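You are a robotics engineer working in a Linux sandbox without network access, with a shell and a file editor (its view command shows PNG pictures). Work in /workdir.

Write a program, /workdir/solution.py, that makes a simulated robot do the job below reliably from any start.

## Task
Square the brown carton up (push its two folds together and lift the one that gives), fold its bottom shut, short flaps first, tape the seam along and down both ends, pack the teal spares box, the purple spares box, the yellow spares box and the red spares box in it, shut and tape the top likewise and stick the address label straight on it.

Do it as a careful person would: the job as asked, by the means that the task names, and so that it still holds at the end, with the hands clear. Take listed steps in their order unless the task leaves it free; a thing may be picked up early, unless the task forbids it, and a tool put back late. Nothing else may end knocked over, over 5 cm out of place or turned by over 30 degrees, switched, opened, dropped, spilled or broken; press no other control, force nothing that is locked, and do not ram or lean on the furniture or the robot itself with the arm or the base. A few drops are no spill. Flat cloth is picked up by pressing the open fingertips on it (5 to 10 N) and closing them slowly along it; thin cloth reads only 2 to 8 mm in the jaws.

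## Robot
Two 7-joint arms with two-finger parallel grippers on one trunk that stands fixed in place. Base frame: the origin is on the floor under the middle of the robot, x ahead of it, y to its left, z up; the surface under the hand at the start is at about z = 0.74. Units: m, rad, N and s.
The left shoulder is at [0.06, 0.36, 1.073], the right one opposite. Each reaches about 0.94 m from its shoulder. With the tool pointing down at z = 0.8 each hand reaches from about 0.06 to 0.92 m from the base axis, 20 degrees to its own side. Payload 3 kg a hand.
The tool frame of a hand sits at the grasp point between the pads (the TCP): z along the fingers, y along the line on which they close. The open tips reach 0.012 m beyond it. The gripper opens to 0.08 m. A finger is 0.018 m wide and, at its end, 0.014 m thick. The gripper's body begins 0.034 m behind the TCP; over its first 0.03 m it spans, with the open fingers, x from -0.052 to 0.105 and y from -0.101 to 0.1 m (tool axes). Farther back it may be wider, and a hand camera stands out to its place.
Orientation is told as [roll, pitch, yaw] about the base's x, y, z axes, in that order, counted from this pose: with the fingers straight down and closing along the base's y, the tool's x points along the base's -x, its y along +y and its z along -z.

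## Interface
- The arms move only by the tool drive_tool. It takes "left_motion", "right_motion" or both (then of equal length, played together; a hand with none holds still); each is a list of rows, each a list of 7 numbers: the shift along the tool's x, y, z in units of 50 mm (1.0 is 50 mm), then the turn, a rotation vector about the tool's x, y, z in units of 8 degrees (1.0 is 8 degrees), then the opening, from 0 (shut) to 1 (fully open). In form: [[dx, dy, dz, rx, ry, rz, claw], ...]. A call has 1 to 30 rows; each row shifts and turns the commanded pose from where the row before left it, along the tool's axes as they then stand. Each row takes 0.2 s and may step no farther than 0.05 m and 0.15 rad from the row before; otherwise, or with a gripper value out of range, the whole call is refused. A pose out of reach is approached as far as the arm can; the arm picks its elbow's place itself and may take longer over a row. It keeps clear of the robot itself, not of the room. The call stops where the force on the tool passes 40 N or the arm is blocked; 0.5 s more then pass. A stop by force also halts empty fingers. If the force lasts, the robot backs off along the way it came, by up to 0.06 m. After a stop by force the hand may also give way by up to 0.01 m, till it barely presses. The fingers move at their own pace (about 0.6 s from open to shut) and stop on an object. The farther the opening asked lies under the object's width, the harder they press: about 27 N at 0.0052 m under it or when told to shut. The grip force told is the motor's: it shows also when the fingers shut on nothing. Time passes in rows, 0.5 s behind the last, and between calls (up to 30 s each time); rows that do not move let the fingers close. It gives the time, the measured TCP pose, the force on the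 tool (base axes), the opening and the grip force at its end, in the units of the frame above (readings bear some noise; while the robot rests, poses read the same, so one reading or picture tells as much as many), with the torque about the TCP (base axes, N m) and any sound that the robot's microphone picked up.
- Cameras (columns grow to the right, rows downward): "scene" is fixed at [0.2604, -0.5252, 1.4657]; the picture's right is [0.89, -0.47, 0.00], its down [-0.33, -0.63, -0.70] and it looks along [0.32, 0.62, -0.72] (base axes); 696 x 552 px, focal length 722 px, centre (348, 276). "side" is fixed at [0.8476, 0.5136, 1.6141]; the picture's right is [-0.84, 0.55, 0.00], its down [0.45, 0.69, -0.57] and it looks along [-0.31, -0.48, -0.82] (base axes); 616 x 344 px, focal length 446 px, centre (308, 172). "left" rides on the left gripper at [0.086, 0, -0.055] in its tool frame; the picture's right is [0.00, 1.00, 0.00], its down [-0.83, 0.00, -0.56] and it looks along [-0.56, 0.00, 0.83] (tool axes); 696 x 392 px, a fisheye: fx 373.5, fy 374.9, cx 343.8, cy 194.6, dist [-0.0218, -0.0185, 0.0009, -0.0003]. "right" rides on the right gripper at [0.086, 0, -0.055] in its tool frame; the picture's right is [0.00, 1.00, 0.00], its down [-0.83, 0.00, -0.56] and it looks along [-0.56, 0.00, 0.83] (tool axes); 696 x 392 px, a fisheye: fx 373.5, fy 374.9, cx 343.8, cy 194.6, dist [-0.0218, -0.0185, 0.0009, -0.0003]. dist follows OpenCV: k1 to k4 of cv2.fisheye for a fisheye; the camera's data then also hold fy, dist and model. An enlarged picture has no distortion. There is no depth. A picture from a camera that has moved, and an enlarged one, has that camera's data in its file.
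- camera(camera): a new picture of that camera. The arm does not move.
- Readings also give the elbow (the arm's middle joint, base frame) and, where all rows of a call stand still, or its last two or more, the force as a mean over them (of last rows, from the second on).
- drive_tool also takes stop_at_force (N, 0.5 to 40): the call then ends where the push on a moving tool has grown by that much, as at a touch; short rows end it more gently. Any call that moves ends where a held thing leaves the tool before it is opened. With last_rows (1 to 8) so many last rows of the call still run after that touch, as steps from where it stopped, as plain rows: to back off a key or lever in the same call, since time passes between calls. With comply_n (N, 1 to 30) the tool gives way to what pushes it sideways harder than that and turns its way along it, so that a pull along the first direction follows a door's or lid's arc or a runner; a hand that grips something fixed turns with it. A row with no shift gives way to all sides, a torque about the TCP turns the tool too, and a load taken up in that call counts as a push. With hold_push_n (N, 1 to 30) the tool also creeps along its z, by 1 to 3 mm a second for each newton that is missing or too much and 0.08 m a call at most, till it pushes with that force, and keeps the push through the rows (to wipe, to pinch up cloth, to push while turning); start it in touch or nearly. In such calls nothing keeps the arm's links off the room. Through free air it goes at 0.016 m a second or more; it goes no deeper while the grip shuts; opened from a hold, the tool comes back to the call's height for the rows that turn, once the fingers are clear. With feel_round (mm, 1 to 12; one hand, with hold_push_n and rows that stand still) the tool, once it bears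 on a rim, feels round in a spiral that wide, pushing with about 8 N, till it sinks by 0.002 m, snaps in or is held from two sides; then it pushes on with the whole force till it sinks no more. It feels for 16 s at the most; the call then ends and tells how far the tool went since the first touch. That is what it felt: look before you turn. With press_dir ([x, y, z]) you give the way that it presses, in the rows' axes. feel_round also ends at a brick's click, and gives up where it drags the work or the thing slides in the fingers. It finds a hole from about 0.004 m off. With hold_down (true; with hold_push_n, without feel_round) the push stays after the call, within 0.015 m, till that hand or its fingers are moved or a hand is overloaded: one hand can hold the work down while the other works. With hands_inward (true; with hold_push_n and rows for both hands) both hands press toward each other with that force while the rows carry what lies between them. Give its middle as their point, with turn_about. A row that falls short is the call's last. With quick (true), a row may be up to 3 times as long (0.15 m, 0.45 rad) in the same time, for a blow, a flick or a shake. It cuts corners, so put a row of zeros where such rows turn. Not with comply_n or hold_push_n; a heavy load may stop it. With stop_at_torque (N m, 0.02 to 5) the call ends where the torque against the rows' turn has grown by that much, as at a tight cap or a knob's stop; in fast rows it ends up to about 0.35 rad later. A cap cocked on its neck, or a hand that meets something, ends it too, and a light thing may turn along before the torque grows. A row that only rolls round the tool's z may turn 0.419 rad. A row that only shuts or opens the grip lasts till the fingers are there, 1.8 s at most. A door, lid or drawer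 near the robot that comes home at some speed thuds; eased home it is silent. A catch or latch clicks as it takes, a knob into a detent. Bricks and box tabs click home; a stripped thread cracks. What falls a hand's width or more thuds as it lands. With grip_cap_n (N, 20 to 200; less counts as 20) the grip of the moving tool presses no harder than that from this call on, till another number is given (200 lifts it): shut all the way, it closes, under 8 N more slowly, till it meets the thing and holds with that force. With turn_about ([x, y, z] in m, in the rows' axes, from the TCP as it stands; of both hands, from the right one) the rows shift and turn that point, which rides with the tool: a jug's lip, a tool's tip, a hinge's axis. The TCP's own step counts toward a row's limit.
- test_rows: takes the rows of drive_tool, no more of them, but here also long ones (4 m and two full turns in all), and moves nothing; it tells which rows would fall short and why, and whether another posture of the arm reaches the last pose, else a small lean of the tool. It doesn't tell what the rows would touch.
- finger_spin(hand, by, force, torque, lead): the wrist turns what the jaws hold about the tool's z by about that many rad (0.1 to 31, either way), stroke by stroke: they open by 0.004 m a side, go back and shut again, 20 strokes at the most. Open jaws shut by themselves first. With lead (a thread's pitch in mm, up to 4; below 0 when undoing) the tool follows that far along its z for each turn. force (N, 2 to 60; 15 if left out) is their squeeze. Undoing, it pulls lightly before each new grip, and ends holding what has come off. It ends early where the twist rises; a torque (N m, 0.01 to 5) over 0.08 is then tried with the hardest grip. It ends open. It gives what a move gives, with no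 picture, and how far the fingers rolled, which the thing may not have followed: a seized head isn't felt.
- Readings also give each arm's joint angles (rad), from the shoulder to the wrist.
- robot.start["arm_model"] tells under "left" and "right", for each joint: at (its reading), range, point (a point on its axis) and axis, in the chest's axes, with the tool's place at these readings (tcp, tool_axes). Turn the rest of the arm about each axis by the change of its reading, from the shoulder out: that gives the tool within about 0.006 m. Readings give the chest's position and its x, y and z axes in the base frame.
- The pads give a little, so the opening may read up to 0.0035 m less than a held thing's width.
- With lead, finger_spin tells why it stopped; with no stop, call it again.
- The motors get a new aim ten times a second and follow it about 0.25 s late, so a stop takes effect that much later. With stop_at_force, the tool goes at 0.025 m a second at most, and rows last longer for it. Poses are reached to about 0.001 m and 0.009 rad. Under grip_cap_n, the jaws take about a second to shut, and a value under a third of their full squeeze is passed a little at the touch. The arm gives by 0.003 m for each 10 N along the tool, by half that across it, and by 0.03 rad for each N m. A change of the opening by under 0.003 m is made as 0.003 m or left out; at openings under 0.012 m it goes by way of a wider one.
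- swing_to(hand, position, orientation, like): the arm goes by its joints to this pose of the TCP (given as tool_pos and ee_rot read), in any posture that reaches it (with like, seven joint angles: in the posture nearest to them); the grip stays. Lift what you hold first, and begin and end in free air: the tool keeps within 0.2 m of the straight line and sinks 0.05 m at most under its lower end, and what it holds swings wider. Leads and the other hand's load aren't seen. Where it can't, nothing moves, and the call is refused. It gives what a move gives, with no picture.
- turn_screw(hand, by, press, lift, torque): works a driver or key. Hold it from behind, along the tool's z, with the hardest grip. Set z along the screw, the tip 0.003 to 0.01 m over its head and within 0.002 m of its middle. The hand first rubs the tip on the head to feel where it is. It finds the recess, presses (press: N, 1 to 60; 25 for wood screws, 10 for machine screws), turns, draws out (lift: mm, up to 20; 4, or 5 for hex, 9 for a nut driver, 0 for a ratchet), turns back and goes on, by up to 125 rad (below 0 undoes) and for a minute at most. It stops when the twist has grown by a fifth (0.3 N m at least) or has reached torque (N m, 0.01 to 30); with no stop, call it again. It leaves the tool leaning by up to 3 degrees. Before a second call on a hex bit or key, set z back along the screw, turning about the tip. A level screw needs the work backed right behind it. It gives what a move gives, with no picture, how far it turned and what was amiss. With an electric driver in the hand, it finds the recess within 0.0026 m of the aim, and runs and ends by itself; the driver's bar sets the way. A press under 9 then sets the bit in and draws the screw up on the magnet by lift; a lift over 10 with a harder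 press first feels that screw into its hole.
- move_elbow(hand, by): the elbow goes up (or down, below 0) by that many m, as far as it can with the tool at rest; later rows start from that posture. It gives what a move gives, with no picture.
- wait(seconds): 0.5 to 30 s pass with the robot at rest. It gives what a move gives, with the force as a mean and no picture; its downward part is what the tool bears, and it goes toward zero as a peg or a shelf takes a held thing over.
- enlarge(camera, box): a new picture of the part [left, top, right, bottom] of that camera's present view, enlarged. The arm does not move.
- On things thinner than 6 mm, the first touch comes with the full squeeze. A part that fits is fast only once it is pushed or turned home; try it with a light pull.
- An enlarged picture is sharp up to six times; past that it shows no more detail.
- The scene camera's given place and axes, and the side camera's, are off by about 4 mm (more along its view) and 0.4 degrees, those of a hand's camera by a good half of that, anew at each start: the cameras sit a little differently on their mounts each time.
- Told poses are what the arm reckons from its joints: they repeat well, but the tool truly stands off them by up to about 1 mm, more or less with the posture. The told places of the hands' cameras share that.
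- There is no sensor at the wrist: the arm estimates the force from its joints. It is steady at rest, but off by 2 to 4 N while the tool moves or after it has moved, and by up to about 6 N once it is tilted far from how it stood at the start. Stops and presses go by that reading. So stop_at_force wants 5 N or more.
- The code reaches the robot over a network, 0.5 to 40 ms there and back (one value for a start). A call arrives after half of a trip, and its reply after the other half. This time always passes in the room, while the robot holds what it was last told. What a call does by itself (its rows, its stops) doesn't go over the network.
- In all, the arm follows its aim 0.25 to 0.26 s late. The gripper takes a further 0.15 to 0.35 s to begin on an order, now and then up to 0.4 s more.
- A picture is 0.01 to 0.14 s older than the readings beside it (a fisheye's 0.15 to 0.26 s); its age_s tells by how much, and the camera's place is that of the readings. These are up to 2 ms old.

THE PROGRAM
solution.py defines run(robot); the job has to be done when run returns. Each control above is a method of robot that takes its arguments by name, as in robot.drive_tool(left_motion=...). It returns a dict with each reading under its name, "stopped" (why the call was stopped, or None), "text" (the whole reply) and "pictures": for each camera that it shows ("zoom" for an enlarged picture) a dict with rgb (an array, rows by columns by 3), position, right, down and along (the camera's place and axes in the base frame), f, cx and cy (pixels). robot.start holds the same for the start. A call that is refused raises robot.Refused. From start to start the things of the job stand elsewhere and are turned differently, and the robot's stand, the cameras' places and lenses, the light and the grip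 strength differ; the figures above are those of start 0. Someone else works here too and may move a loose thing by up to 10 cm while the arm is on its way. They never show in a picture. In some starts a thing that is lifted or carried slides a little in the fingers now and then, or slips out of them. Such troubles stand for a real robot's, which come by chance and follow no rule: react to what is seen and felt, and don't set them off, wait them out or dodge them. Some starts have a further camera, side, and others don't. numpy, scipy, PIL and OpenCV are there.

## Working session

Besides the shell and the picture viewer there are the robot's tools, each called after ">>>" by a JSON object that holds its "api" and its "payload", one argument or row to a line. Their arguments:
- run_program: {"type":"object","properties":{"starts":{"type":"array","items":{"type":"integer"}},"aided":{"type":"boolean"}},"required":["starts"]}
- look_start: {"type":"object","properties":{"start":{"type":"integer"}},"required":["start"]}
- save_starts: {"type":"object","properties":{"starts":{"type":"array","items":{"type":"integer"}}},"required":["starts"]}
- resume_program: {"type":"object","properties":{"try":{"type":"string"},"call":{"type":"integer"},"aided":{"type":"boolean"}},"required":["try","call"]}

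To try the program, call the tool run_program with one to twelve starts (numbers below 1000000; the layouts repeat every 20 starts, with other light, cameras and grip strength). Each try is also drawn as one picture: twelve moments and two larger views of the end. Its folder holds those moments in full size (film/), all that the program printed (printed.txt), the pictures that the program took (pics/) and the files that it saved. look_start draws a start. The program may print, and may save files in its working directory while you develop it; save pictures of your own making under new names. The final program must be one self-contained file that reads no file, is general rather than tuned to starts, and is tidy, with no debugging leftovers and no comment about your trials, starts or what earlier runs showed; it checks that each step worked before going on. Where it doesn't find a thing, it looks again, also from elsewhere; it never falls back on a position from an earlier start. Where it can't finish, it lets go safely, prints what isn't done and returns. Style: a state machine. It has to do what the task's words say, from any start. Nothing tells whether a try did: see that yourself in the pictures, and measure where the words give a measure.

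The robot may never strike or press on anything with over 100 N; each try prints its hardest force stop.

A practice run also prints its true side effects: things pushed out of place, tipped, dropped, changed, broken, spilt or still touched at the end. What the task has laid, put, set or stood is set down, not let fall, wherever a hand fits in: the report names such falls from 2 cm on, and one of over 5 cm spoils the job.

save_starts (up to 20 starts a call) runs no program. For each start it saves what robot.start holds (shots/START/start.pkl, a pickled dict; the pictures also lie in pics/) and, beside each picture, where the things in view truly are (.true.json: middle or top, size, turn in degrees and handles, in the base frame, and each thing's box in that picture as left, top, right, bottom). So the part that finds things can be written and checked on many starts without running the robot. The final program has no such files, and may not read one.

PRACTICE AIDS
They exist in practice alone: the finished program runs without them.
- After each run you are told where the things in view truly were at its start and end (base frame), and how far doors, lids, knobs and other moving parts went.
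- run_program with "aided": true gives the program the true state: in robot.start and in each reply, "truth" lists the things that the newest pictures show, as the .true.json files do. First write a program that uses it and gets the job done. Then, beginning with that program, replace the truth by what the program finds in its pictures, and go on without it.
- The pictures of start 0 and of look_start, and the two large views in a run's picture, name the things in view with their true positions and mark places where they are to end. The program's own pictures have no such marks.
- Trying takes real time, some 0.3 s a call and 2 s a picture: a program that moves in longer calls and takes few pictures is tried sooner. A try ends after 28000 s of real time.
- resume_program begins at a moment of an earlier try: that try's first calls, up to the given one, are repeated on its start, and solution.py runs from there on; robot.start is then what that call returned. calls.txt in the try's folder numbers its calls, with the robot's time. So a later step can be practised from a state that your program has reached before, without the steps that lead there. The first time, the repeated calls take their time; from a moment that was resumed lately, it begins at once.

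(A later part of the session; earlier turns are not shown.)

>>> {"api": "run_program", "payload": {
  "starts": [1,2,3,13,17,18],
  "aided": true
}}

```text
start 1: the program ran to its end; ended at 714 s after 334 calls; force stops 0; side effects: none; picture: runs/088_start1/film.png
truly, at the start (base frame, m): brown carton middle [0.577, -0.007, 0.742], turned -83.0 degrees; teal spares box middle [0.458, 0.153, 0.76], turned -83.0 degrees; brown carton inside top [0.533, -0.012, 0.823], turned -83.0 degrees; purple spares box middle [0.585, 0.186, 0.761], turned 115.0 degrees; yellow spares box middle [0.684, 0.206, 0.756], turned 177.0 degrees; red spares box middle [0.471, 0.288, 0.752], turned -43.0 degrees; address label middle [0.766, 0.226, 0.815], turned -88.0 degrees; brown carton front bottom flap middle [0.487, -0.017, 0.742], turned to 0.0 degrees (shut 90.0, open 0.0); brown carton left bottom flap middle [0.487, 0.013, 0.748], turned to 0.0 degrees (shut 90.0, open 0.0); brown carton back bottom flap middle [0.505, -0.176, 0.751], turned to 0.0 degrees (shut 90.0, open 0.0); brown carton left wall middle [0.574, 0.023, 0.748], turned to 2.0 degrees (shut 90.0, open 0.0); brown carton right bottom flap middle [0.513, -0.206, 0.745], turned to -0.0 degrees (shut 90.0, open 0.0); brown carton back wall middle [0.596, -0.165, 0.751], turned to 178.0 degrees (shut 90.0, open 0.0); brown carton right wall middle [0.599, -0.196, 0.745], turned to 2.0 degrees (shut 90.0, open 0.0); brown carton left top flap middle [0.661, 0.033, 0.748], turned to 0.0 degrees (shut 90.0, open 0.0); brown carton front top flap middle [0.668, 0.004, 0.742], turned to 0.0 degrees (shut 90.0, open 0.0)
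truly, at the end (base frame, m): brown carton middle [0.492, -0.021, 0.792], turned 27.0 degrees; teal spares box middle [0.458, 0.153, 0.76], turned -83.0 degrees; brown carton inside top [0.529, -0.094, 0.748], turned 27.0 degrees; purple spares box middle [0.569, 0.201, 0.761], turned -180.0 degrees; yellow spares box middle [0.599, 0.289, 0.756], turned 0.0 degrees; red spares box middle [0.471, 0.288, 0.752], turned -43.0 degrees; address label middle [0.766, 0.226, 0.815], turned -88.0 degrees; brown carton back top flap middle [0.576, -0.174, 0.882], turned to -15.6 degrees (shut 90.0, open 0.0); brown carton left top flap middle [0.432, -0.144, 0.88], turned to 0.0 degrees (shut 90.0, open 0.0); brown carton back wall middle [0.572, -0.164, 0.792], turned to 92.3 degrees (shut 90.0, open 0.0); brown carton right top flap middle [0.631, -0.042, 0.88], turned to 0.1 degrees (shut 90.0, open 0.0); brown carton left wall middle [0.432, -0.144, 0.792], turned to 87.7 degrees (shut 90.0, open 0.0); red tape gun middle [0.616, -0.421, 0.769], turned 14.0 degrees; brown carton front top flap middle [0.487, -0.012, 0.882], turned to -15.0 degrees (shut 90.0, open 0.0); brown carton back bottom flap middle [0.553, -0.128, 0.742], turned to 90.0 degrees (shut 90.0, open 0.0); brown carton left bottom flap middle [0.467, -0.124, 0.749], turned to 94.4 degrees (shut 90.0, open 0.0)
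truly, parts that move: brown carton front bottom flap turns from 90 (shut) to 0 (open) degrees: 0 at the start, -27.6 to 90.4 on the way, 90.3 at the end; brown carton left bottom flap turns from 90 (shut) to 0 (open) degrees: 0 at the start, 0 to 160.9 on the way, 94.4 at the end; brown carton back bottom flap turns from 90 (shut) to 0 (open) degrees: 0 at the start, -28.5 to 90.3 on the way, 90 at the end; brown carton left wall turns from 90 (shut) to 0 (open) degrees: 2 at the start, 2 to 135 on the way, 87.7 at the end; brown carton right bottom flap turns from 90 (shut) to 0 (open) degrees: -0 at the start, -0 to 146.9 on the way, 90 at the end; brown carton back wall turns from 90 (shut) to 0 (open) degrees: 178 at the start, 45 to 178 on the way, 92.3 at the end; brown carton right wall turns from 90 (shut) to 0 (open) degrees: 2 at the start, 2 to 135 on the way, 87.7 at the end; brown carton left top flap turns from 90 (shut) to 0 (open) degrees: 0 at the start, 0 to 0.1 on the way, 0 at the end
pack: a pose was out of reach
pack: a pose was out of reach
pack: a pose was out of reach
pack: a pose was out of reach
pack: a pose was out of reach
pack: a pose was out of reach
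pack: a pose was out of reach
Not done: pack the boxes, fold its top shut, tape its top, stick the label on

start 2: the program ran to its end; ended at 755 s after 353 calls; force stops 0; side effects: none; picture: runs/088_start2/film.png
truly, at the start (base frame, m): brown carton middle [0.623, -0.043, 0.742], turned -70.0 degrees; teal spares box middle [0.466, 0.112, 0.76], turned -63.0 degrees; brown carton inside top [0.581, -0.059, 0.823], turned -70.0 degrees; purple spares box middle [0.603, 0.148, 0.761], turned -128.0 degrees; yellow spares box middle [0.533, 0.342, 0.756], turned -135.0 degrees; red spares box middle [0.463, 0.212, 0.752], turned -95.0 degrees; address label middle [0.721, 0.169, 0.815], turned -73.0 degrees; brown carton back wall middle [0.678, -0.193, 0.751], turned to 178.0 degrees (shut 90.0, open 0.0); brown carton back bottom flap middle [0.592, -0.225, 0.751], turned to 0.0 degrees (shut 90.0, open 0.0); brown carton right wall middle [0.688, -0.222, 0.745], turned to 2.0 degrees (shut 90.0, open 0.0); brown carton right bottom flap middle [0.606, -0.252, 0.745], turned to -0.0 degrees (shut 90.0, open 0.0); brown carton back top flap middle [0.764, -0.162, 0.751], turned to 0.0 degrees (shut 90.0, open 0.0); brown carton right top flap middle [0.77, -0.191, 0.745], turned to -0.0 degrees (shut 90.0, open 0.0); red tape gun middle [0.662, -0.431, 0.769], turned 6.0 degrees; brown carton front bottom flap middle [0.537, -0.075, 0.742], turned to 0.0 degrees (shut 90.0, open 0.0); brown carton left wall middle [0.612, -0.015, 0.748], turned to 2.0 degrees (shut 90.0, open 0.0)
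truly, at the end (base frame, m): brown carton middle [0.493, -0.018, 0.792], turned 26.0 degrees; teal spares box middle [0.466, 0.112, 0.76], turned -63.0 degrees; brown carton inside top [0.529, -0.092, 0.748], turned 26.0 degrees; purple spares box middle [0.603, 0.148, 0.761], turned -128.0 degrees; yellow spares box middle [0.533, 0.342, 0.756], turned -135.0 degrees; red spares box middle [0.463, 0.212, 0.752], turned -95.0 degrees; address label middle [0.721, 0.169, 0.815], turned -73.0 degrees; brown carton back top flap middle [0.575, -0.172, 0.882], turned to -15.1 degrees (shut 90.0, open 0.0); brown carton left top flap middle [0.431, -0.14, 0.88], turned to 0.0 degrees (shut 90.0, open 0.0); brown carton back wall middle [0.57, -0.163, 0.792], turned to 91.9 degrees (shut 90.0, open 0.0); brown carton right top flap middle [0.631, -0.041, 0.88], turned to 0.1 degrees (shut 90.0, open 0.0); brown carton left wall middle [0.431, -0.14, 0.792], turned to 88.1 degrees (shut 90.0, open 0.0); brown carton front top flap middle [0.488, -0.009, 0.882], turned to -14.4 degrees (shut 90.0, open 0.0); brown carton back bottom flap middle [0.552, -0.126, 0.742], turned to 90.1 degrees (shut 90.0, open 0.0); brown carton left bottom flap middle [0.467, -0.121, 0.747], turned to 91.4 degrees (shut 90.0, open 0.0); label feeder middle [0.746, 0.177, 0.777], turned -73.0 degrees
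truly, parts that move: brown carton back wall turns from 90 (shut) to 0 (open) degrees: 178 at the start, 45 to 178 on the way, 91.9 at the end; brown carton back bottom flap turns from 90 (shut) to 0 (open) degrees: 0 at the start, -28 to 90.4 on the way, 90.1 at the end; brown carton right wall turns from 90 (shut) to 0 (open) degrees: 2 at the start, 2 to 135 on the way, 88.1 at the end; brown carton right bottom flap turns from 90 (shut) to 0 (open) degrees: -0 at the start, -0 to 151.5 on the way, 90.5 at the end; brown carton back top flap turns from 90 (shut) to 0 (open) degrees: 0 at the start, -36 to 1.2 on the way, -15.1 at the end; brown carton right top flap turns from 90 (shut) to 0 (open) degrees: -0 at the start, -0 to 0.1 on the way, 0.1 at the end; brown carton front bottom flap turns from 90 (shut) to 0 (open) degrees: 0 at the start, -27.4 to 90.4 on the way, 90.3 at the end; brown carton left wall turns from 90 (shut) to 0 (open) degrees: 2 at the start, 2 to 135 on the way, 88.1 at the end
pack: a pose was out of reach
pack: a pose was out of reach
pack: a pose was out of reach
pack: a pose was out of reach
pack: a pose was out of reach
pack: a pose was out of reach
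pack: a pose was out of reach
Not done: pack the boxes, fold its top shut, tape its top, stick the label on

start 3: the program ran to its end; ended at 475 s after 206 calls; force stops 0; side effects: none; picture: runs/088_start3/film.png
truly, at the start (base frame, m): brown carton middle [0.573, -0.035, 0.742], turned -90.0 degrees; teal spares box middle [0.443, 0.155, 0.76], turned 22.0 degrees; brown carton inside top [0.528, -0.035, 0.823], turned -90.0 degrees; purple spares box middle [0.586, 0.351, 0.761], turned 36.0 degrees; yellow spares box middle [0.432, 0.286, 0.756], turned 140.0 degrees; red spares box middle [0.776, 0.099, 0.752], turned 77.0 degrees; address label middle [0.73, 0.215, 0.815], turned -90.0 degrees; brown carton back bottom flap middle [0.482, -0.195, 0.751], turned to 0.0 degrees (shut 90.0, open 0.0); brown carton back wall middle [0.573, -0.195, 0.751], turned to 178.0 degrees (shut 90.0, open 0.0); brown carton right bottom flap middle [0.486, -0.225, 0.745], turned to -0.0 degrees (shut 90.0, open 0.0); brown carton right wall middle [0.573, -0.225, 0.745], turned to 2.0 degrees (shut 90.0, open 0.0); brown carton front bottom flap middle [0.482, -0.035, 0.742], turned to 0.0 degrees (shut 90.0, open 0.0); brown carton left bottom flap middle [0.486, -0.005, 0.748], turned to 0.0 degrees (shut 90.0, open 0.0); brown carton back top flap middle [0.664, -0.195, 0.751], turned to 0.0 degrees (shut 90.0, open 0.0); brown carton left wall middle [0.573, -0.005, 0.748], turned to 2.0 degrees (shut 90.0, open 0.0); brown carton right top flap middle [0.661, -0.225, 0.745], turned to -0.0 degrees (shut 90.0, open 0.0)
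truly, at the end (base frame, m): brown carton middle [0.492, -0.022, 0.871], turned -151.0 degrees; teal spares box middle [0.443, 0.155, 0.76], turned 22.0 degrees; brown carton inside top [0.532, -0.094, 0.916], turned -151.0 degrees; purple spares box middle [0.586, 0.351, 0.761], turned 36.0 degrees; yellow spares box middle [0.432, 0.286, 0.756], turned 140.0 degrees; red spares box middle [0.538, 0.168, 0.752], turned -1.0 degrees; address label middle [0.73, 0.215, 0.815], turned -90.0 degrees; brown carton front bottom flap middle [0.512, -0.058, 0.922], turned to 90.5 degrees (shut 90.0, open 0.0); brown carton back bottom flap middle [0.548, -0.132, 0.922], turned to 90.3 degrees (shut 90.0, open 0.0); brown carton back wall middle [0.568, -0.167, 0.871], turned to 91.8 degrees (shut 90.0, open 0.0); brown carton right bottom flap middle [0.468, -0.13, 0.917], turned to 92.2 degrees (shut 90.0, open 0.0); brown carton left bottom flap middle [0.592, -0.059, 0.913], turned to 97.3 degrees (shut 90.0, open 0.0); brown carton left wall middle [0.628, -0.041, 0.871], turned to 88.2 degrees (shut 90.0, open 0.0); brown carton right wall middle [0.432, -0.149, 0.871], turned to 88.2 degrees (shut 90.0, open 0.0); brown carton front top flap middle [0.493, -0.023, 0.78], turned to 1.3 degrees (shut 90.0, open 0.0); brown carton back top flap middle [0.567, -0.167, 0.78], turned to 0.7 degrees (shut 90.0, open 0.0)
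truly, parts that move: brown carton back bottom flap turns from 90 (shut) to 0 (open) degrees: 0 at the start, -27.3 to 90.4 on the way, 90.3 at the end; brown carton back wall turns from 90 (shut) to 0 (open) degrees: 178 at the start, 45 to 178 on the way, 91.8 at the end; brown carton right bottom flap turns from 90 (shut) to 0 (open) degrees: -0 at the start, -0 to 142.3 on the way, 92.2 at the end; brown carton right wall turns from 90 (shut) to 0 (open) degrees: 2 at the start, 2 to 135 on the way, 88.2 at the end; brown carton front bottom flap turns from 90 (shut) to 0 (open) degrees: 0 at the start, -27.2 to 90.5 on the way, 90.5 at the end; brown carton left bottom flap turns from 90 (shut) to 0 (open) degrees: 0 at the start, 0 to 159.6 on the way, 97.3 at the end; brown carton back top flap turns from 90 (shut) to 0 (open) degrees: 0 at the start, 0 to 1.2 on the way, 0.7 at the end; brown carton left wall turns from 90 (shut) to 0 (open) degrees: 2 at the start, 2 to 135 on the way, 88.2 at the end
lay_down: stopped in row 11 (left hand): the arm was blocked (forearm on something outside); the commanded pose is now the measured one
letting go: stopped in row 3 (left hand): the arm was blocked (forearm on something outside); the commanded pose is now the measured one
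letting go: stopped in row 3 (left hand): the arm was blocked; the commanded pose is now the measured one
letting go: stopped in row 2 (left hand): the arm was blocked (forearm on something outside); the commanded pose is now the measured one
Not done: pack the boxes, fold its top shut, tape its top, stick the label on

start 13: the program ran to its end; ended at 696 s after 322 calls; force stops 0; side effects: none; picture: runs/088_start13/film.png
truly, at the start (base frame, m): brown carton middle [0.599, 0.002, 0.742], turned -101.0 degrees; teal spares box middle [0.412, 0.175, 0.76], turned 93.0 degrees; brown carton inside top [0.555, 0.01, 0.823], turned -101.0 degrees; purple spares box middle [0.44, 0.251, 0.761], turned -81.0 degrees; yellow spares box middle [0.5, 0.331, 0.756], turned -92.0 degrees; red spares box middle [0.58, 0.325, 0.752], turned -149.0 degrees; address label middle [0.68, 0.215, 0.815], turned -90.0 degrees; brown carton back wall middle [0.569, -0.155, 0.751], turned to 178.0 degrees (shut 90.0, open 0.0); brown carton back top flap middle [0.659, -0.172, 0.751], turned to 0.0 degrees (shut 90.0, open 0.0); brown carton right wall middle [0.564, -0.185, 0.745], turned to 2.0 degrees (shut 90.0, open 0.0); brown carton right top flap middle [0.65, -0.201, 0.745], turned to -0.0 degrees (shut 90.0, open 0.0); brown carton back bottom flap middle [0.479, -0.138, 0.751], turned to 0.0 degrees (shut 90.0, open 0.0); brown carton front top flap middle [0.689, -0.015, 0.742], turned to 0.0 degrees (shut 90.0, open 0.0); brown carton right bottom flap middle [0.478, -0.169, 0.745], turned to -0.0 degrees (shut 90.0, open 0.0); brown carton left wall middle [0.604, 0.031, 0.748], turned to 2.0 degrees (shut 90.0, open 0.0); brown carton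 left top flap middle [0.69, 0.015, 0.748], turned to 0.0 degrees (shut 90.0, open 0.0)
truly, at the end (base frame, m): brown carton middle [0.496, -0.018, 0.792], turned 27.0 degrees; teal spares box middle [0.412, 0.175, 0.76], turned 93.0 degrees; brown carton inside top [0.533, -0.091, 0.748], turned 27.0 degrees; purple spares box middle [0.44, 0.251, 0.761], turned -81.0 degrees; yellow spares box middle [0.5, 0.331, 0.756], turned -92.0 degrees; red spares box middle [0.599, 0.38, 0.752], turned -90.0 degrees; address label middle [0.68, 0.215, 0.815], turned -90.0 degrees; brown carton back top flap middle [0.579, -0.172, 0.882], turned to -15.3 degrees (shut 90.0, open 0.0); brown carton left top flap middle [0.435, -0.141, 0.88], turned to 0.0 degrees (shut 90.0, open 0.0); brown carton back wall middle [0.574, -0.162, 0.792], turned to 91.9 degrees (shut 90.0, open 0.0); brown carton right top flap middle [0.635, -0.04, 0.88], turned to 0.1 degrees (shut 90.0, open 0.0); red tape gun middle [0.554, -0.439, 0.769], turned 11.0 degrees; brown carton left wall middle [0.435, -0.141, 0.792], turned to 88.1 degrees (shut 90.0, open 0.0); brown carton front top flap middle [0.491, -0.009, 0.882], turned to -15.2 degrees (shut 90.0, open 0.0); label feeder middle [0.706, 0.215, 0.777], turned -90.0 degrees; brown carton back bottom flap middle [0.556, -0.126, 0.742], turned to 90.2 degrees (shut 90.0, open 0.0)
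truly, parts that move: brown carton back wall turns from 90 (shut) to 0 (open) degrees: 178 at the start, 45 to 178 on the way, 91.9 at the end; brown carton back top flap turns from 90 (shut) to 0 (open) degrees: 0 at the start, -36.4 to 1.1 on the way, -15.3 at the end; brown carton right wall turns from 90 (shut) to 0 (open) degrees: 2 at the start, 2 to 135 on the way, 88.1 at the end; brown carton right top flap turns from 90 (shut) to 0 (open) degrees: -0 at the start, -0 to 0.1 on the way, 0.1 at the end; brown carton back bottom flap turns from 90 (shut) to 0 (open) degrees: 0 at the start, -28.5 to 90.4 on the way, 90.2 at the end; brown carton front top flap turns from 90 (shut) to 0 (open) degrees: 0 at the start, -36 to 1.5 on the way, -15.2 at the end; brown carton right bottom flap turns from 90 (shut) to 0 (open) degrees: -0 at the start, -0 to 154.8 on the way, 90.9 at the end; brown carton left wall turns from 90 (shut) to 0 (open) degrees: 2 at the start, 2 to 135 on the way, 88.1 at the end
pack: a pose was out of reach
pack: a pose was out of reach
pack: a pose was out of reach
pack: a pose was out of reach
pack: a pose was out of reach
pack: a pose was out of reach
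pack: a pose was out of reach
Not done: pack the boxes, fold its top shut, tape its top, stick the label on

start 17: the program ran to its end; ended at 671 s after 309 calls; force stops 0; side effects: none; picture: runs/088_start17/film.png
truly, at the start (base frame, m): brown carton middle [0.506, -0.001, 0.742], turned -75.0 degrees; teal spares box middle [0.488, 0.217, 0.76], turned -95.0 degrees; brown carton inside top [0.463, -0.012, 0.823], turned -75.0 degrees; purple spares box middle [0.624, 0.308, 0.761], turned 30.0 degrees; yellow spares box middle [0.491, 0.318, 0.756], turned 179.0 degrees; red spares box middle [0.711, 0.107, 0.752], turned -155.0 degrees; address label middle [0.749, 0.239, 0.815], turned -83.0 degrees; brown carton back top flap middle [0.634, -0.133, 0.751], turned to 0.0 degrees (shut 90.0, open 0.0); brown carton back wall middle [0.546, -0.156, 0.751], turned to 178.0 degrees (shut 90.0, open 0.0); carton leaflet middle [0.915, -0.066, 0.873], turned -95.0 degrees; brown carton back bottom flap middle [0.458, -0.179, 0.751], turned to 0.0 degrees (shut 90.0, open 0.0); brown carton front top flap middle [0.594, 0.022, 0.742], turned to 0.0 degrees (shut 90.0, open 0.0); brown carton left top flap middle [0.583, 0.05, 0.748], turned to 0.0 degrees (shut 90.0, open 0.0); brown carton left wall middle [0.498, 0.028, 0.748], turned to 2.0 degrees (shut 90.0, open 0.0); red tape gun middle [0.709, -0.461, 0.769], turned 3.0 degrees; brown carton front bottom flap middle [0.418, -0.024, 0.742], turned to 0.0 degrees (shut 90.0, open 0.0)
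truly, at the end (base frame, m): brown carton middle [0.492, -0.02, 0.792], turned 27.0 degrees; teal spares box middle [0.488, 0.217, 0.76], turned -95.0 degrees; brown carton inside top [0.53, -0.093, 0.748], turned 27.0 degrees; purple spares box middle [0.624, 0.308, 0.761], turned 30.0 degrees; yellow spares box middle [0.491, 0.318, 0.756], turned 179.0 degrees; red spares box middle [0.628, 0.199, 0.752], turned -90.0 degrees; address label middle [0.749, 0.239, 0.815], turned -83.0 degrees; brown carton back top flap middle [0.577, -0.173, 0.882], turned to -15.8 degrees (shut 90.0, open 0.0); brown carton left top flap middle [0.433, -0.143, 0.88], turned to 0.1 degrees (shut 90.0, open 0.0); brown carton back wall middle [0.572, -0.163, 0.792], turned to 92.1 degrees (shut 90.0, open 0.0); brown carton right top flap middle [0.632, -0.041, 0.88], turned to 0.1 degrees (shut 90.0, open 0.0); brown carton left wall middle [0.433, -0.143, 0.792], turned to 87.9 degrees (shut 90.0, open 0.0); brown carton front top flap middle [0.488, -0.011, 0.882], turned to -14.9 degrees (shut 90.0, open 0.0); brown carton back bottom flap middle [0.554, -0.127, 0.742], turned to 90.1 degrees (shut 90.0, open 0.0); brown carton left bottom flap middle [0.468, -0.123, 0.746], turned to 90.0 degrees (shut 90.0, open 0.0); label feeder middle [0.775, 0.242, 0.777], turned -83.0 degrees
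truly, parts that move: brown carton back top flap turns from 90 (shut) to 0 (open) degrees: 0 at the start, -37.2 to 1.6 on the way, -15.8 at the end; brown carton back wall turns from 90 (shut) to 0 (open) degrees: 178 at the start, 45 to 178 on the way, 92.1 at the end; brown carton back bottom flap turns from 90 (shut) to 0 (open) degrees: 0 at the start, -28.2 to 90.4 on the way, 90.1 at the end; brown carton front top flap turns from 90 (shut) to 0 (open) degrees: 0 at the start, -35.7 to 1.3 on the way, -14.9 at the end; brown carton left top flap turns from 90 (shut) to 0 (open) degrees: 0 at the start, 0 to 0.1 on the way, 0.1 at the end; brown carton left wall turns from 90 (shut) to 0 (open) degrees: 2 at the start, 2 to 135 on the way, 87.9 at the end; brown carton front bottom flap turns from 90 (shut) to 0 (open) degrees: 0 at the start, -28.6 to 90.4 on the way, 90.3 at the end; brown carton left bottom flap turns from 90 (shut) to 0 (open) degrees: 0 at the start, 0 to 148.9 on the way, 90 at the end
pack: a pose was out of reach
pack: a pose was out of reach
pack: a pose was out of reach
pack: a pose was out of reach
pack: a pose was out of reach
pack: a pose was out of reach
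pack: a pose was out of reach
Not done: pack the boxes, fold its top shut, tape its top, stick the label on

start 18: the program ran to its end; ended at 307 s after 139 calls; force stops 0; side effects: none; picture: runs/088_start18/film.png
truly, at the start (base frame, m): brown carton middle [0.637, -0.088, 0.742], turned -89.0 degrees; teal spares box middle [0.471, 0.065, 0.76], turned 126.0 degrees; brown carton inside top [0.592, -0.089, 0.823], turned -89.0 degrees; purple spares box middle [0.481, 0.22, 0.761], turned -166.0 degrees; yellow spares box middle [0.599, 0.223, 0.756], turned -24.0 degrees; red spares box middle [0.633, 0.122, 0.752], turned -127.0 degrees; address label middle [0.739, 0.206, 0.815], turned -74.0 degrees; brown carton back bottom flap middle [0.549, -0.25, 0.751], turned to 0.0 degrees (shut 90.0, open 0.0); brown carton right bottom flap middle [0.554, -0.28, 0.745], turned to -0.0 degrees (shut 90.0, open 0.0); brown carton back wall middle [0.64, -0.248, 0.751], turned to 178.0 degrees (shut 90.0, open 0.0); brown carton right wall middle [0.641, -0.278, 0.745], turned to 2.0 degrees (shut 90.0, open 0.0); brown carton front bottom flap middle [0.545, -0.09, 0.742], turned to 0.0 degrees (shut 90.0, open 0.0); brown carton left bottom flap middle [0.548, -0.06, 0.748], turned to 0.0 degrees (shut 90.0, open 0.0); label feeder middle [0.764, 0.213, 0.777], turned -74.0 degrees; brown carton left wall middle [0.636, -0.058, 0.748], turned to 2.0 degrees (shut 90.0, open 0.0); brown carton back top flap middle [0.732, -0.245, 0.751], turned to 0.0 degrees (shut 90.0, open 0.0)
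truly, at the end (base frame, m): brown carton middle [0.637, -0.074, 0.853], turned -89.0 degrees; teal spares box middle [0.479, 0.32, 0.76], turned -90.0 degrees; brown carton inside top [0.594, -0.157, 0.856], turned -89.0 degrees; purple spares box middle [0.481, 0.22, 0.761], turned -166.0 degrees; yellow spares box middle [0.599, 0.223, 0.756], turned -24.0 degrees; red spares box middle [0.63, 0.32, 0.752], turned 180.0 degrees; address label middle [0.739, 0.206, 0.815], turned -74.0 degrees; brown carton left bottom flap middle [0.551, -0.155, 0.965], turned to 0.0 degrees (shut 90.0, open 0.0); brown carton left wall middle [0.638, -0.153, 0.965], turned to 88.3 degrees (shut 90.0, open 0.0); brown carton back bottom flap middle [0.549, -0.24, 0.854], turned to 0.0 degrees (shut 90.0, open 0.0); brown carton back wall middle [0.64, -0.238, 0.854], turned to 91.7 degrees (shut 90.0, open 0.0); brown carton left top flap middle [0.726, -0.15, 0.965], turned to 0.0 degrees (shut 90.0, open 0.0); brown carton back top flap middle [0.732, -0.235, 0.854], turned to 0.0 degrees (shut 90.0, open 0.0); brown carton front bottom flap middle [0.545, -0.076, 0.853], turned to 0.0 degrees (shut 90.0, open 0.0); brown carton right bottom flap middle [0.551, -0.161, 0.742], turned to 0.0 degrees (shut 90.0, open 0.0); brown carton front top flap middle [0.728, -0.072, 0.853], turned to 0.0 degrees (shut 90.0, open 0.0)
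truly, parts that move: brown carton back bottom flap turns from 90 (shut) to 0 (open) degrees: 0 at the start, 0 to 0 on the way, 0 at the end; brown carton right bottom flap turns from 90 (shut) to 0 (open) degrees: -0 at the start, -0 to -0 on the way, 0 at the end; brown carton back wall turns from 90 (shut) to 0 (open) degrees: 178 at the start, 45 to 178 on the way, 91.7 at the end; brown carton right wall turns from 90 (shut) to 0 (open) degrees: 2 at the start, 2 to 135 on the way, 88.3 at the end; brown carton front bottom flap turns from 90 (shut) to 0 (open) degrees: 0 at the start, 0 to 0 on the way, 0 at the end; brown carton left bottom flap turns from 90 (shut) to 0 (open) degrees: 0 at the start, 0 to 0 on the way, 0 at the end; brown carton left wall turns from 90 (shut) to 0 (open) degrees: 2 at the start, 2 to 135 on the way, 88.3 at the end; brown carton back top flap turns from 90 (shut) to 0 (open) degrees: 0 at the start, 0 to 0 on the way, 0 at the end
stand_up: a pose was out of reach
stand_up: a pose was out of reach
stand_up: a pose was out of reach
stand_up: a pose was out of reach
stand_up: a pose was out of reach
Not done: square the carton up, fold its bottom shut, tape its bottom, pack the boxes, fold its top shut, tape its top, stick the label on
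```

```bash
cd /workdir; dev/B 6 22
```

```text
== runs/088_start1 244
[38|60s] clear
     51 SLID yellow [0.0 0.0 0.0 0.0 0.0] s0.00 true[-0.0 0.0 0.0] tilt0
[105|238s] stand_up
     108 MISS Carton/Lo[0.535 -0.09] [27.0 0.0 0.0 0.0 0.0 0.0] s0.14
[220|486s] lay_down
     223 MISS Carton/Ls[0.54 -0.092] [29.0 0.0 0.0 0.0 0.0 0.0] s0.44
[238|526s] lay_down
     241 MISS Carton/So[0.535 -0.09] [8.0 0.0 88.0 88.0 85.0 85.0] s0.23
[243|536s] set_upright
     246 MISS Carton/Ss[0.536 -0.085] [8.0 0.0 0.0 0.0 0.0 0.0] s0.24
[261|576s] set_upright
     264 MISS Carton/Ls[0.535 -0.09] [27.0 0.0 0.0 0.0 0.0 0.0] s0.37
[278|606s] pack
    282 look:1227 drive_tool   ['left hand out of reach, approached as far as the arm can: row 7 (row 7: the arm would meet the other arm; short by 0.009 m and 0.052 rad)
!! pack: a pose was out of reach
[286|622s] pack
    290 look:1227 drive_tool   ['left hand out of reach, approached as far as the arm can: row 7 (row 7: the arm would meet the other arm; short by 0.009 m and 0.052 rad)
!! pack: a pose was out of reach
[294|637s] pack
    298 look:1227 drive_tool   ['left hand out of reach, approached as far as the arm can: row 7 (row 7: the arm would meet the other arm; short by 0.009 m and 0.052 rad)
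!! pack: a pose was out of reach
[302|652s] pack
== runs/088_start13 235
[94|216s] stand_up
     97 MISS Carton/Lo[0.535 -0.09] [27.0 0.0 0.0 0.0 0.0 0.0] s0.21
[208|467s] lay_down
     211 MISS Carton/Ls[0.54 -0.088] [29.0 0.0 0.0 0.0 0.0 0.0] s0.49
[226|507s] lay_down
     229 MISS Carton/So[0.535 -0.09] [8.0 0.0 88.0 88.0 85.0 85.0] s0.41
[231|517s] set_upright
     234 MISS Carton/Ss[0.536 -0.086] [8.0 0.0 0.0 0.0 0.0 0.0] s0.24
[249|558s] set_upright
     252 MISS Carton/Ls[0.535 -0.09] [27.0 0.0 0.0 0.0 0.0 0.0] s0.26
[266|588s] pack
    270 look:1227 drive_tool   ['left hand out of reach, approached as far as the arm can: row 7 (row 7: the arm would meet the other arm; short by 0.009 m and 0.052 rad)
!! pack: a pose was out of reach
[274|604s] pack
    278 look:1227 drive_tool   ['left hand out of reach, approached as far as the arm can: row 7 (row 7: the arm would meet the other arm; short by 0.009 m and 0.052 rad)
!! pack: a pose was out of reach
[282|619s] pack
    286 look:1227 drive_tool   ['left hand out of reach, approached as far as the arm can: row 7 (row 7: the arm would meet the other arm; short by 0.009 m and 0.052 rad)
!! pack: a pose was out of reach
[290|634s] pack
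    294 look:1227 drive_tool   ['left hand out of reach, approached as far as the arm can: row 7 (row 7: the arm would meet the other arm; short by 0.009 m and 0.052 rad)
!! pack: a pose was out of reach
== runs/088_start17 226
[81|195s] stand_up
     84 MISS Carton/Lo[0.535 -0.09] [27.0 0.0 0.0 0.0 0.0 0.0] s0.15
[195|442s] lay_down
     198 MISS Carton/Ls[0.539 -0.088] [29.0 0.0 0.0 0.0 0.0 0.0] s0.26
[213|481s] lay_down
     216 MISS Carton/So[0.535 -0.09] [8.0 0.0 88.0 88.0 85.0 85.0] s0.24
[218|492s] set_upright
     221 MISS Carton/Ss[0.536 -0.087] [8.0 0.0 0.0 0.0 0.0 0.0] s0.22
[236|532s] set_upright
     239 MISS Carton/Ls[0.535 -0.09] [27.0 0.0 0.0 0.0 0.0 0.0] s0.33
[253|562s] pack
    257 look:1227 drive_tool   ['left hand out of reach, approached as far as the arm can: row 7 (row 7: the arm would meet the other arm; short by 0.009 m and 0.052 rad)
!! pack: a pose was out of reach
[261|579s] pack
    265 look:1227 drive_tool   ['left hand out of reach, approached as far as the arm can: row 7 (row 7: the arm would meet the other arm; short by 0.009 m and 0.052 rad)
!! pack: a pose was out of reach
[269|594s] pack
    273 look:1227 drive_tool   ['left hand out of reach, approached as far as the arm can: row 7 (row 7: the arm would meet the other arm; short by 0.009 m and 0.052 rad)
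!! pack: a pose was out of reach
[277|609s] pack
    281 look:1227 drive_tool   ['left hand out of reach, approached as far as the arm can: row 7 (row 7: the arm would meet the other arm; short by 0.009 m and 0.052 rad)
!! pack: a pose was out of reach
== runs/088_start18 101
[114|239s] stand_up
    115 look:1227 drive_tool   ['left hand out of reach, approached as far as the arm can: row 21 (row 21: the arm is stretched; short by 0.006 m and 0.0 rad)']
!! stand_up: a pose was out of reach
[119|253s] stand_up
    120 look:1227 drive_tool   ['left hand out of reach, approached as far as the arm can: row 21 (row 21: the arm is stretched; short by 0.008 m and 0.0 rad)']
!! stand_up: a pose was out of reach
[124|266s] stand_up
    125 look:1227 drive_tool   ['left hand out of reach, approached as far as the arm can: row 21 (row 21: the arm is stretched; short by 0.008 m and 0.0 rad)']
!! stand_up: a pose was out of reach
[129|280s] stand_up
    130 look:1227 drive_tool   ['left hand out of reach, approached as far as the arm can: row 21 (row 21: the arm is stretched; short by 0.008 m and 0.0 rad)']
!! stand_up: a pose was out of reach
[134|293s] stand_up
    135 look:1227 drive_tool   ['left hand out of reach, approached as far as the arm can: row 21 (row 21: the arm is stretched; short by 0.006 m and 0.0 rad)']
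!! stand_up: a pose was out of reach
!! Not done: square the carton up, fold its bottom shut, tape its bottom, pack the boxes, fold its top shut, tape its top, stick the label on
END done 0 {('clear', 0, 4): 4, ('stand_up', 0, 4): 6} 307s
== runs/088_start2 257
[124|271s] stand_up
     127 MISS Carton/Lo[0.535 -0.09] [27.0 0.0 0.0 0.0 0.0 0.0] s0.13
[239|522s] lay_down
     242 MISS Carton/Ls[0.535 -0.089] [28.0 0.0 0.0 0.0 0.0 0.0] s0.24
[257|562s] lay_down
     260 MISS Carton/So[0.535 -0.09] [8.0 0.0 88.0 88.0 85.0 85.0] s0.35
[262|573s] set_upright
     265 MISS Carton/Ss[0.535 -0.086] [7.0 0.0 0.0 0.0 0.0 0.0] s0.23
[280|613s] set_upright
     283 MISS Carton/Ls[0.535 -0.09] [27.0 0.0 0.0 0.0 0.0 0.0] s0.32
[297|644s] pack
    301 look:1227 drive_tool   ['left hand out of reach, approached as far as the arm can: row 7 (row 7: the arm would meet the other arm; short by 0.009 m and 0.052 rad)
!! pack: a pose was out of reach
[305|661s] pack
    309 look:1227 drive_tool   ['left hand out of reach, approached as far as the arm can: row 7 (row 7: the arm would meet the other arm; short by 0.009 m and 0.052 rad)
!! pack: a pose was out of reach
[313|677s] pack
    317 look:1227 drive_tool   ['left hand out of reach, approached as far as the arm can: row 7 (row 7: the arm would meet the other arm; short by 0.009 m and 0.052 rad)
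!! pack: a pose was out of reach
[321|693s] pack
    325 look:1227 drive_tool   ['left hand out of reach, approached as far as the arm can: row 7 (row 7: the arm would meet the other arm; short by 0.009 m and 0.052 rad)
!! pack: a pose was out of reach
== runs/088_start3 147
[81|197s] stand_up
     84 MISS Carton/Lo[0.535 -0.09] [27.0 0.0 0.0 0.0 0.0 0.0] s0.26
[195|450s] lay_down
     198 MISS Carton/Ls[0.531 -0.094] [30.0 0.0 0.0 0.0 0.0 0.0] s0.37
    202 turn_over:1572 drive_tool  stopped in row 11 (left hand): the arm was blocked (forearm on something outside); the commanded pos 
!! lay_down: stopped in row 11 (left hand): the arm was blocked (forearm on something outside); the commanded pose is now the measured one
    203 let_go:1207 drive_tool  stopped in row 3 (left hand): the arm was blocked (forearm on something outside); the commanded pose 
!! letting go: stopped in row 3 (left hand): the arm was blocked (forearm on something outside); the commanded pose is now the measured one
    204 let_go:1207 drive_tool  stopped in row 3 (left hand): the arm was blocked; the commanded pose is now the measured one 
!! letting go: stopped in row 3 (left hand): the arm was blocked; the commanded pose is now the measured one
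    206 let_go:1210 drive_tool  stopped in row 2 (left hand): the arm was blocked (forearm on something outside); the commanded pose 
!! letting go: stopped in row 2 (left hand): the arm was blocked (forearm on something outside); the commanded pose is now the measured one
!! Not done: pack the boxes, fold its top shut, tape its top, stick the label on
END done 3 {} 475s
```

```bash
cd /workdir; ls; wc -l src/*.py; cat src/p1_base.py
```

```text
dev
pics
runs
shots
solution.py
src
start0
v
    3 src/build.py
  247 src/p1_base.py
  297 src/p2_vision.py
  261 src/p3_things.py
  343 src/p4_poses.py
  710 src/p5_job.py
 1861 total
"""Square up, tape, pack and label a folding carton with two arms.

The job is a state machine (class Job). Things are found with the hand cameras,
by fitting the outlines of simple solids to the pictures, and each state checks
its result by sight, force or sound before it names the next one.
"""
import copy
from collections import Counter, namedtuple
from itertools import product

import cv2
import numpy as np
from scipy.spatial.transform import Rotation

# ------------------------------------------------------------------ geometry

HANDS = ('left', 'right')
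SIDE = {'left': 1, 'right': -1}
TABLE = 0.74
UP = np.array([0.0, 0.0, 1.0])
DOWN = np.diag([-1.0, 1.0, -1.0])       # tool axes with the fingers straight down
TIP = 0.012                             # from the TCP to the fingertips
OPENING = 0.08
TRAVEL_HEIGHT = 1.07                    # of the TCP: above all that stands on the table

Goal = namedtuple('Goal', 'p R grip', defaults=(None, None, None))


def vec(*values):
    return np.array(values, float)


def sin(degrees):
    return np.sin(np.radians(degrees))


def cos(degrees):
    return np.cos(np.radians(degrees))


def rx(a):
    return np.array([[1, 0, 0], [0, cos(a), -sin(a)], [0, sin(a), cos(a)]])


def ry(a):
    return np.array([[cos(a), 0, sin(a)], [0, 1, 0], [-sin(a), 0, cos(a)]])


def rz(a):
    return np.array([[cos(a), -sin(a), 0], [sin(a), cos(a), 0], [0, 0, 1]])


def wrap(angle, period=360):
    return (angle + period / 2) % period - period / 2


def easy_yaw(hand, p):
    """The tool's yaw at p that has the wrist in the middle of its range."""
    s = SIDE[hand]
    return 1.2 * np.degrees(np.arctan2(p[1] - s * 0.36, p[0] - 0.06)) - s * 45


def twist(hand, goal):
    """How far a tool is turned about the vertical, counted within the range of its wrist."""
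    *_, z, w = Rotation.from_matrix(goal[1] @ DOWN).as_quat()
    middle = easy_yaw(hand, goal[0])
    return middle + wrap(np.degrees(2 * np.arctan2(z, w)) - middle)


def degrees(rotation):
    return np.degrees(rotation.magnitude())


def apart(a, b):
    """A distance between two poses, in which a degree counts as 2 mm."""
    return np.linalg.norm(a[0] - b[0]) + 0.002 * degrees(Rotation.from_matrix(a[1].T @ b[1]))


def overhead(hand, p):
    """The place at travelling height over p, or as near to that as the arm reaches."""
    shoulder = vec(0.06, SIDE[hand] * 0.36, max(p[2], TRAVEL_HEIGHT))
    outward = vec(p[0], p[1], shoulder[2]) - shoulder
    return shoulder + outward * min(1.0, 0.67 / np.linalg.norm(outward))


def at_height(p, z):
    return vec(p[0], p[1], z)


class Frame:
    """An upright frame: frame(x, y, z) is that point in base coordinates."""

    def __init__(self, x, y, yaw, z=TABLE):
        self.origin = vec(x, y, z)
        self.yaw = yaw
        self.R = rz(yaw)

    def __call__(self, x=0.0, y=0.0, z=0.0):
        return self.origin + self.R @ vec(x, y, z)

    def moved(self, x=0.0, y=0.0, z=0.0):
        x, y, z = self(x, y, z)
        return Frame(x, y, self.yaw, z)

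    def to_base(self, points):
        return points @ self.R.T + self.origin

    def to_local(self, points):
        return (points - self.origin) @ self.R


class Trouble(Exception):
    """A step did not go as planned."""


# ---------------------------------------------------------------------- arms

class Arms:
    """Turns goals in the base frame into the rows of drive_tool."""

    USUAL_JOINTS = vec(0.2, -0.2, -0.1, 2.2, 0.0, 1.1, 0.1)

    def __init__(self, robot):
        self.robot = robot
        self.reading = robot.start
        self.aim = {hand: self.pose(hand) for hand in HANDS}
        self.grip = {hand: min(1.0, self.width(hand) / OPENING) for hand in HANDS}
        self.heard = ''
        self.way_back = {}              # after a stop: goals a little way back on the path

    def pose(self, hand):
        turn = Rotation.from_euler('xyz', self.reading[hand + '_ee_rot']).as_matrix()
        return np.array(self.reading[hand + '_tool_pos']), turn @ DOWN

    def force(self, hand):
        return np.array(self.reading[hand + '_force'])

    def torque(self, hand):
        return np.array(self.reading[hand + '_wrist_torque'])

    def width(self, hand):
        return self.reading[hand + '_grip_width']

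    def joints(self, hand):
        return np.array(self.reading[hand + '_joint angles'])

    def note(self, reply):
        self.reading = reply
        self.heard += ''.join(line for line in reply['text'].split('\n')
                              if line.startswith('heard'))

    def trail(self, goals, step, turn):
        """For each hand, its goals row by row; the hands pass their k-th goals together."""
        trails = {hand: [Goal(*self.aim[hand], self.grip[hand])] for hand in goals}
        for k in range(max(map(len, goals.values()))):
            legs, count = {}, 1
            for hand, path in goals.items():
                start = trails[hand][-1]
                p, R, grip = (old if new is None else new
                              for old, new in zip(start, path[min(k, len(path) - 1)]))
                shift, spin = p - start.p, Rotation.from_matrix(start.R.T @ R)
                legs[hand] = start, shift, spin, float(grip)
                count = max(count, np.linalg.norm(shift) / step, degrees(spin) / turn)
            for hand, (start, shift, spin, grip) in legs.items():
                trails[hand] += [Goal(start.p + u * shift, start.R @ (spin ** u).as_matrix(), grip)
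                                 for u in np.linspace(0, 1, int(np.ceil(count - 1e-6)) + 1)[1:]]
        return trails

    @staticmethod
    def row(start, end):
        spin = Rotation.from_matrix(start.R.T @ end.R).as_rotvec(degrees=True)
        return [*(start.R.T @ (end.p - start.p) / 0.05).tolist(), *(spin / 8).tolist(), end.grip]

    def move(self, left=None, right=None, step=0.04, turn=7.0, hold=0, touch=None):
        """Go through the goals. With touch (N), stop there and return True."""
        goals = {hand: path if isinstance(path, list) else [path]
                 for hand, path in zip(HANDS, (left, right)) if path is not None}
        trails = {hand: trail + trail[-1:] * hold
                  for hand, trail in self.trail(goals, step, turn).items()}
        options = {} if touch is None else {'stop_at_force': touch}
        self.way_back = {}
        for first in range(0, max(map(len, trails.values())) - 1, 30):
            parts = {hand: trail[first:first + 31] for hand, trail in trails.items()}
            self.note(self.robot.drive_tool(**options, **{
                hand + '_motion': list(map(self.row, part, part[1:]))
                for hand, part in parts.items()}))
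            for hand, part in parts.items():
                self.aim[hand], self.grip[hand] = part[-1][:2], part[-1].grip
            stopped = self.reading['stopped']
            if stopped or 'out of reach' in self.reading['text']:
                self.settle(*goals)
                if touch and stopped and 'limit' not in stopped and 'blocked' not in stopped:
                    return True
                for hand, trail in trails.items():
                    gaps = [apart(goal, self.aim[hand]) for goal in trail[:first + 31]]
                    behind = [goal for goal, gap in zip(trail[:np.argmin(gaps) + 1], gaps)
                              if gap > 0.03] or trail[:1]
                    self.way_back[hand] = Goal(*behind[-1][:2])
                raise Trouble(stopped or 'a pose was out of reach')
        return False

    def go(self, hand, path, **options):
        return self.move(**{hand: path}, **options)

    def both(self, pairs, **options):
        """Move along a list of (left goal, right goal)."""
        return self.move([a for a, _ in pairs], [b for _, b in pairs], **options)

    def shifted(self, hand, shift):
        return Goal(self.aim[hand][0] + shift)

    def settle(self, *hands):
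        """Count the next moves from where the hands really are."""
        for hand in hands:
            self.aim[hand] = self.pose(hand)

    def wait(self, seconds):
        self.note(self.robot.wait(seconds=seconds))

    def travel(self, left=None, right=None, **options):
        """Go up, across and down to the goals, turning the wrist the way that it can."""
        paths = {}
        for hand, goal in zip(HANDS, (left, right)):
            if goal is not None:
                p, R = self.aim[hand]
                start, end = overhead(hand, p), overhead(hand, goal.p)
                midway = rz((twist(hand, (p, R)) + twist(hand, goal)) / 2) @ DOWN
                paths[hand] = [Goal(start), Goal((start + end) / 2, midway),
                               goal._replace(p=end), goal]
        self.move(**paths, **options)

    def rest(self, *hands):
        """Take empty hands up and to their own sides, with the arms in the usual posture."""
        for hand in hands:
            s, p = SIDE[hand], self.aim[hand][0]
            place = vec(0.54, s * 0.3, TRAVEL_HEIGHT + 0.02)
            usual = self.USUAL_JOINTS * vec(s, 1, s, 1, s, 1, 1)
            if p[2] < TRAVEL_HEIGHT - 0.005:
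                self.go(hand, Goal(overhead(hand, p)))
            if apart(self.aim[hand], (place, DOWN)) > 0.01:
                self.note(self.robot.swing_to(hand=hand, position=place.tolist(),
                                              orientation=[0.0] * 3, like=usual.tolist()))
                self.settle(hand)
                if self.reading['stopped']:
                    raise Trouble(self.reading['stopped'])
```

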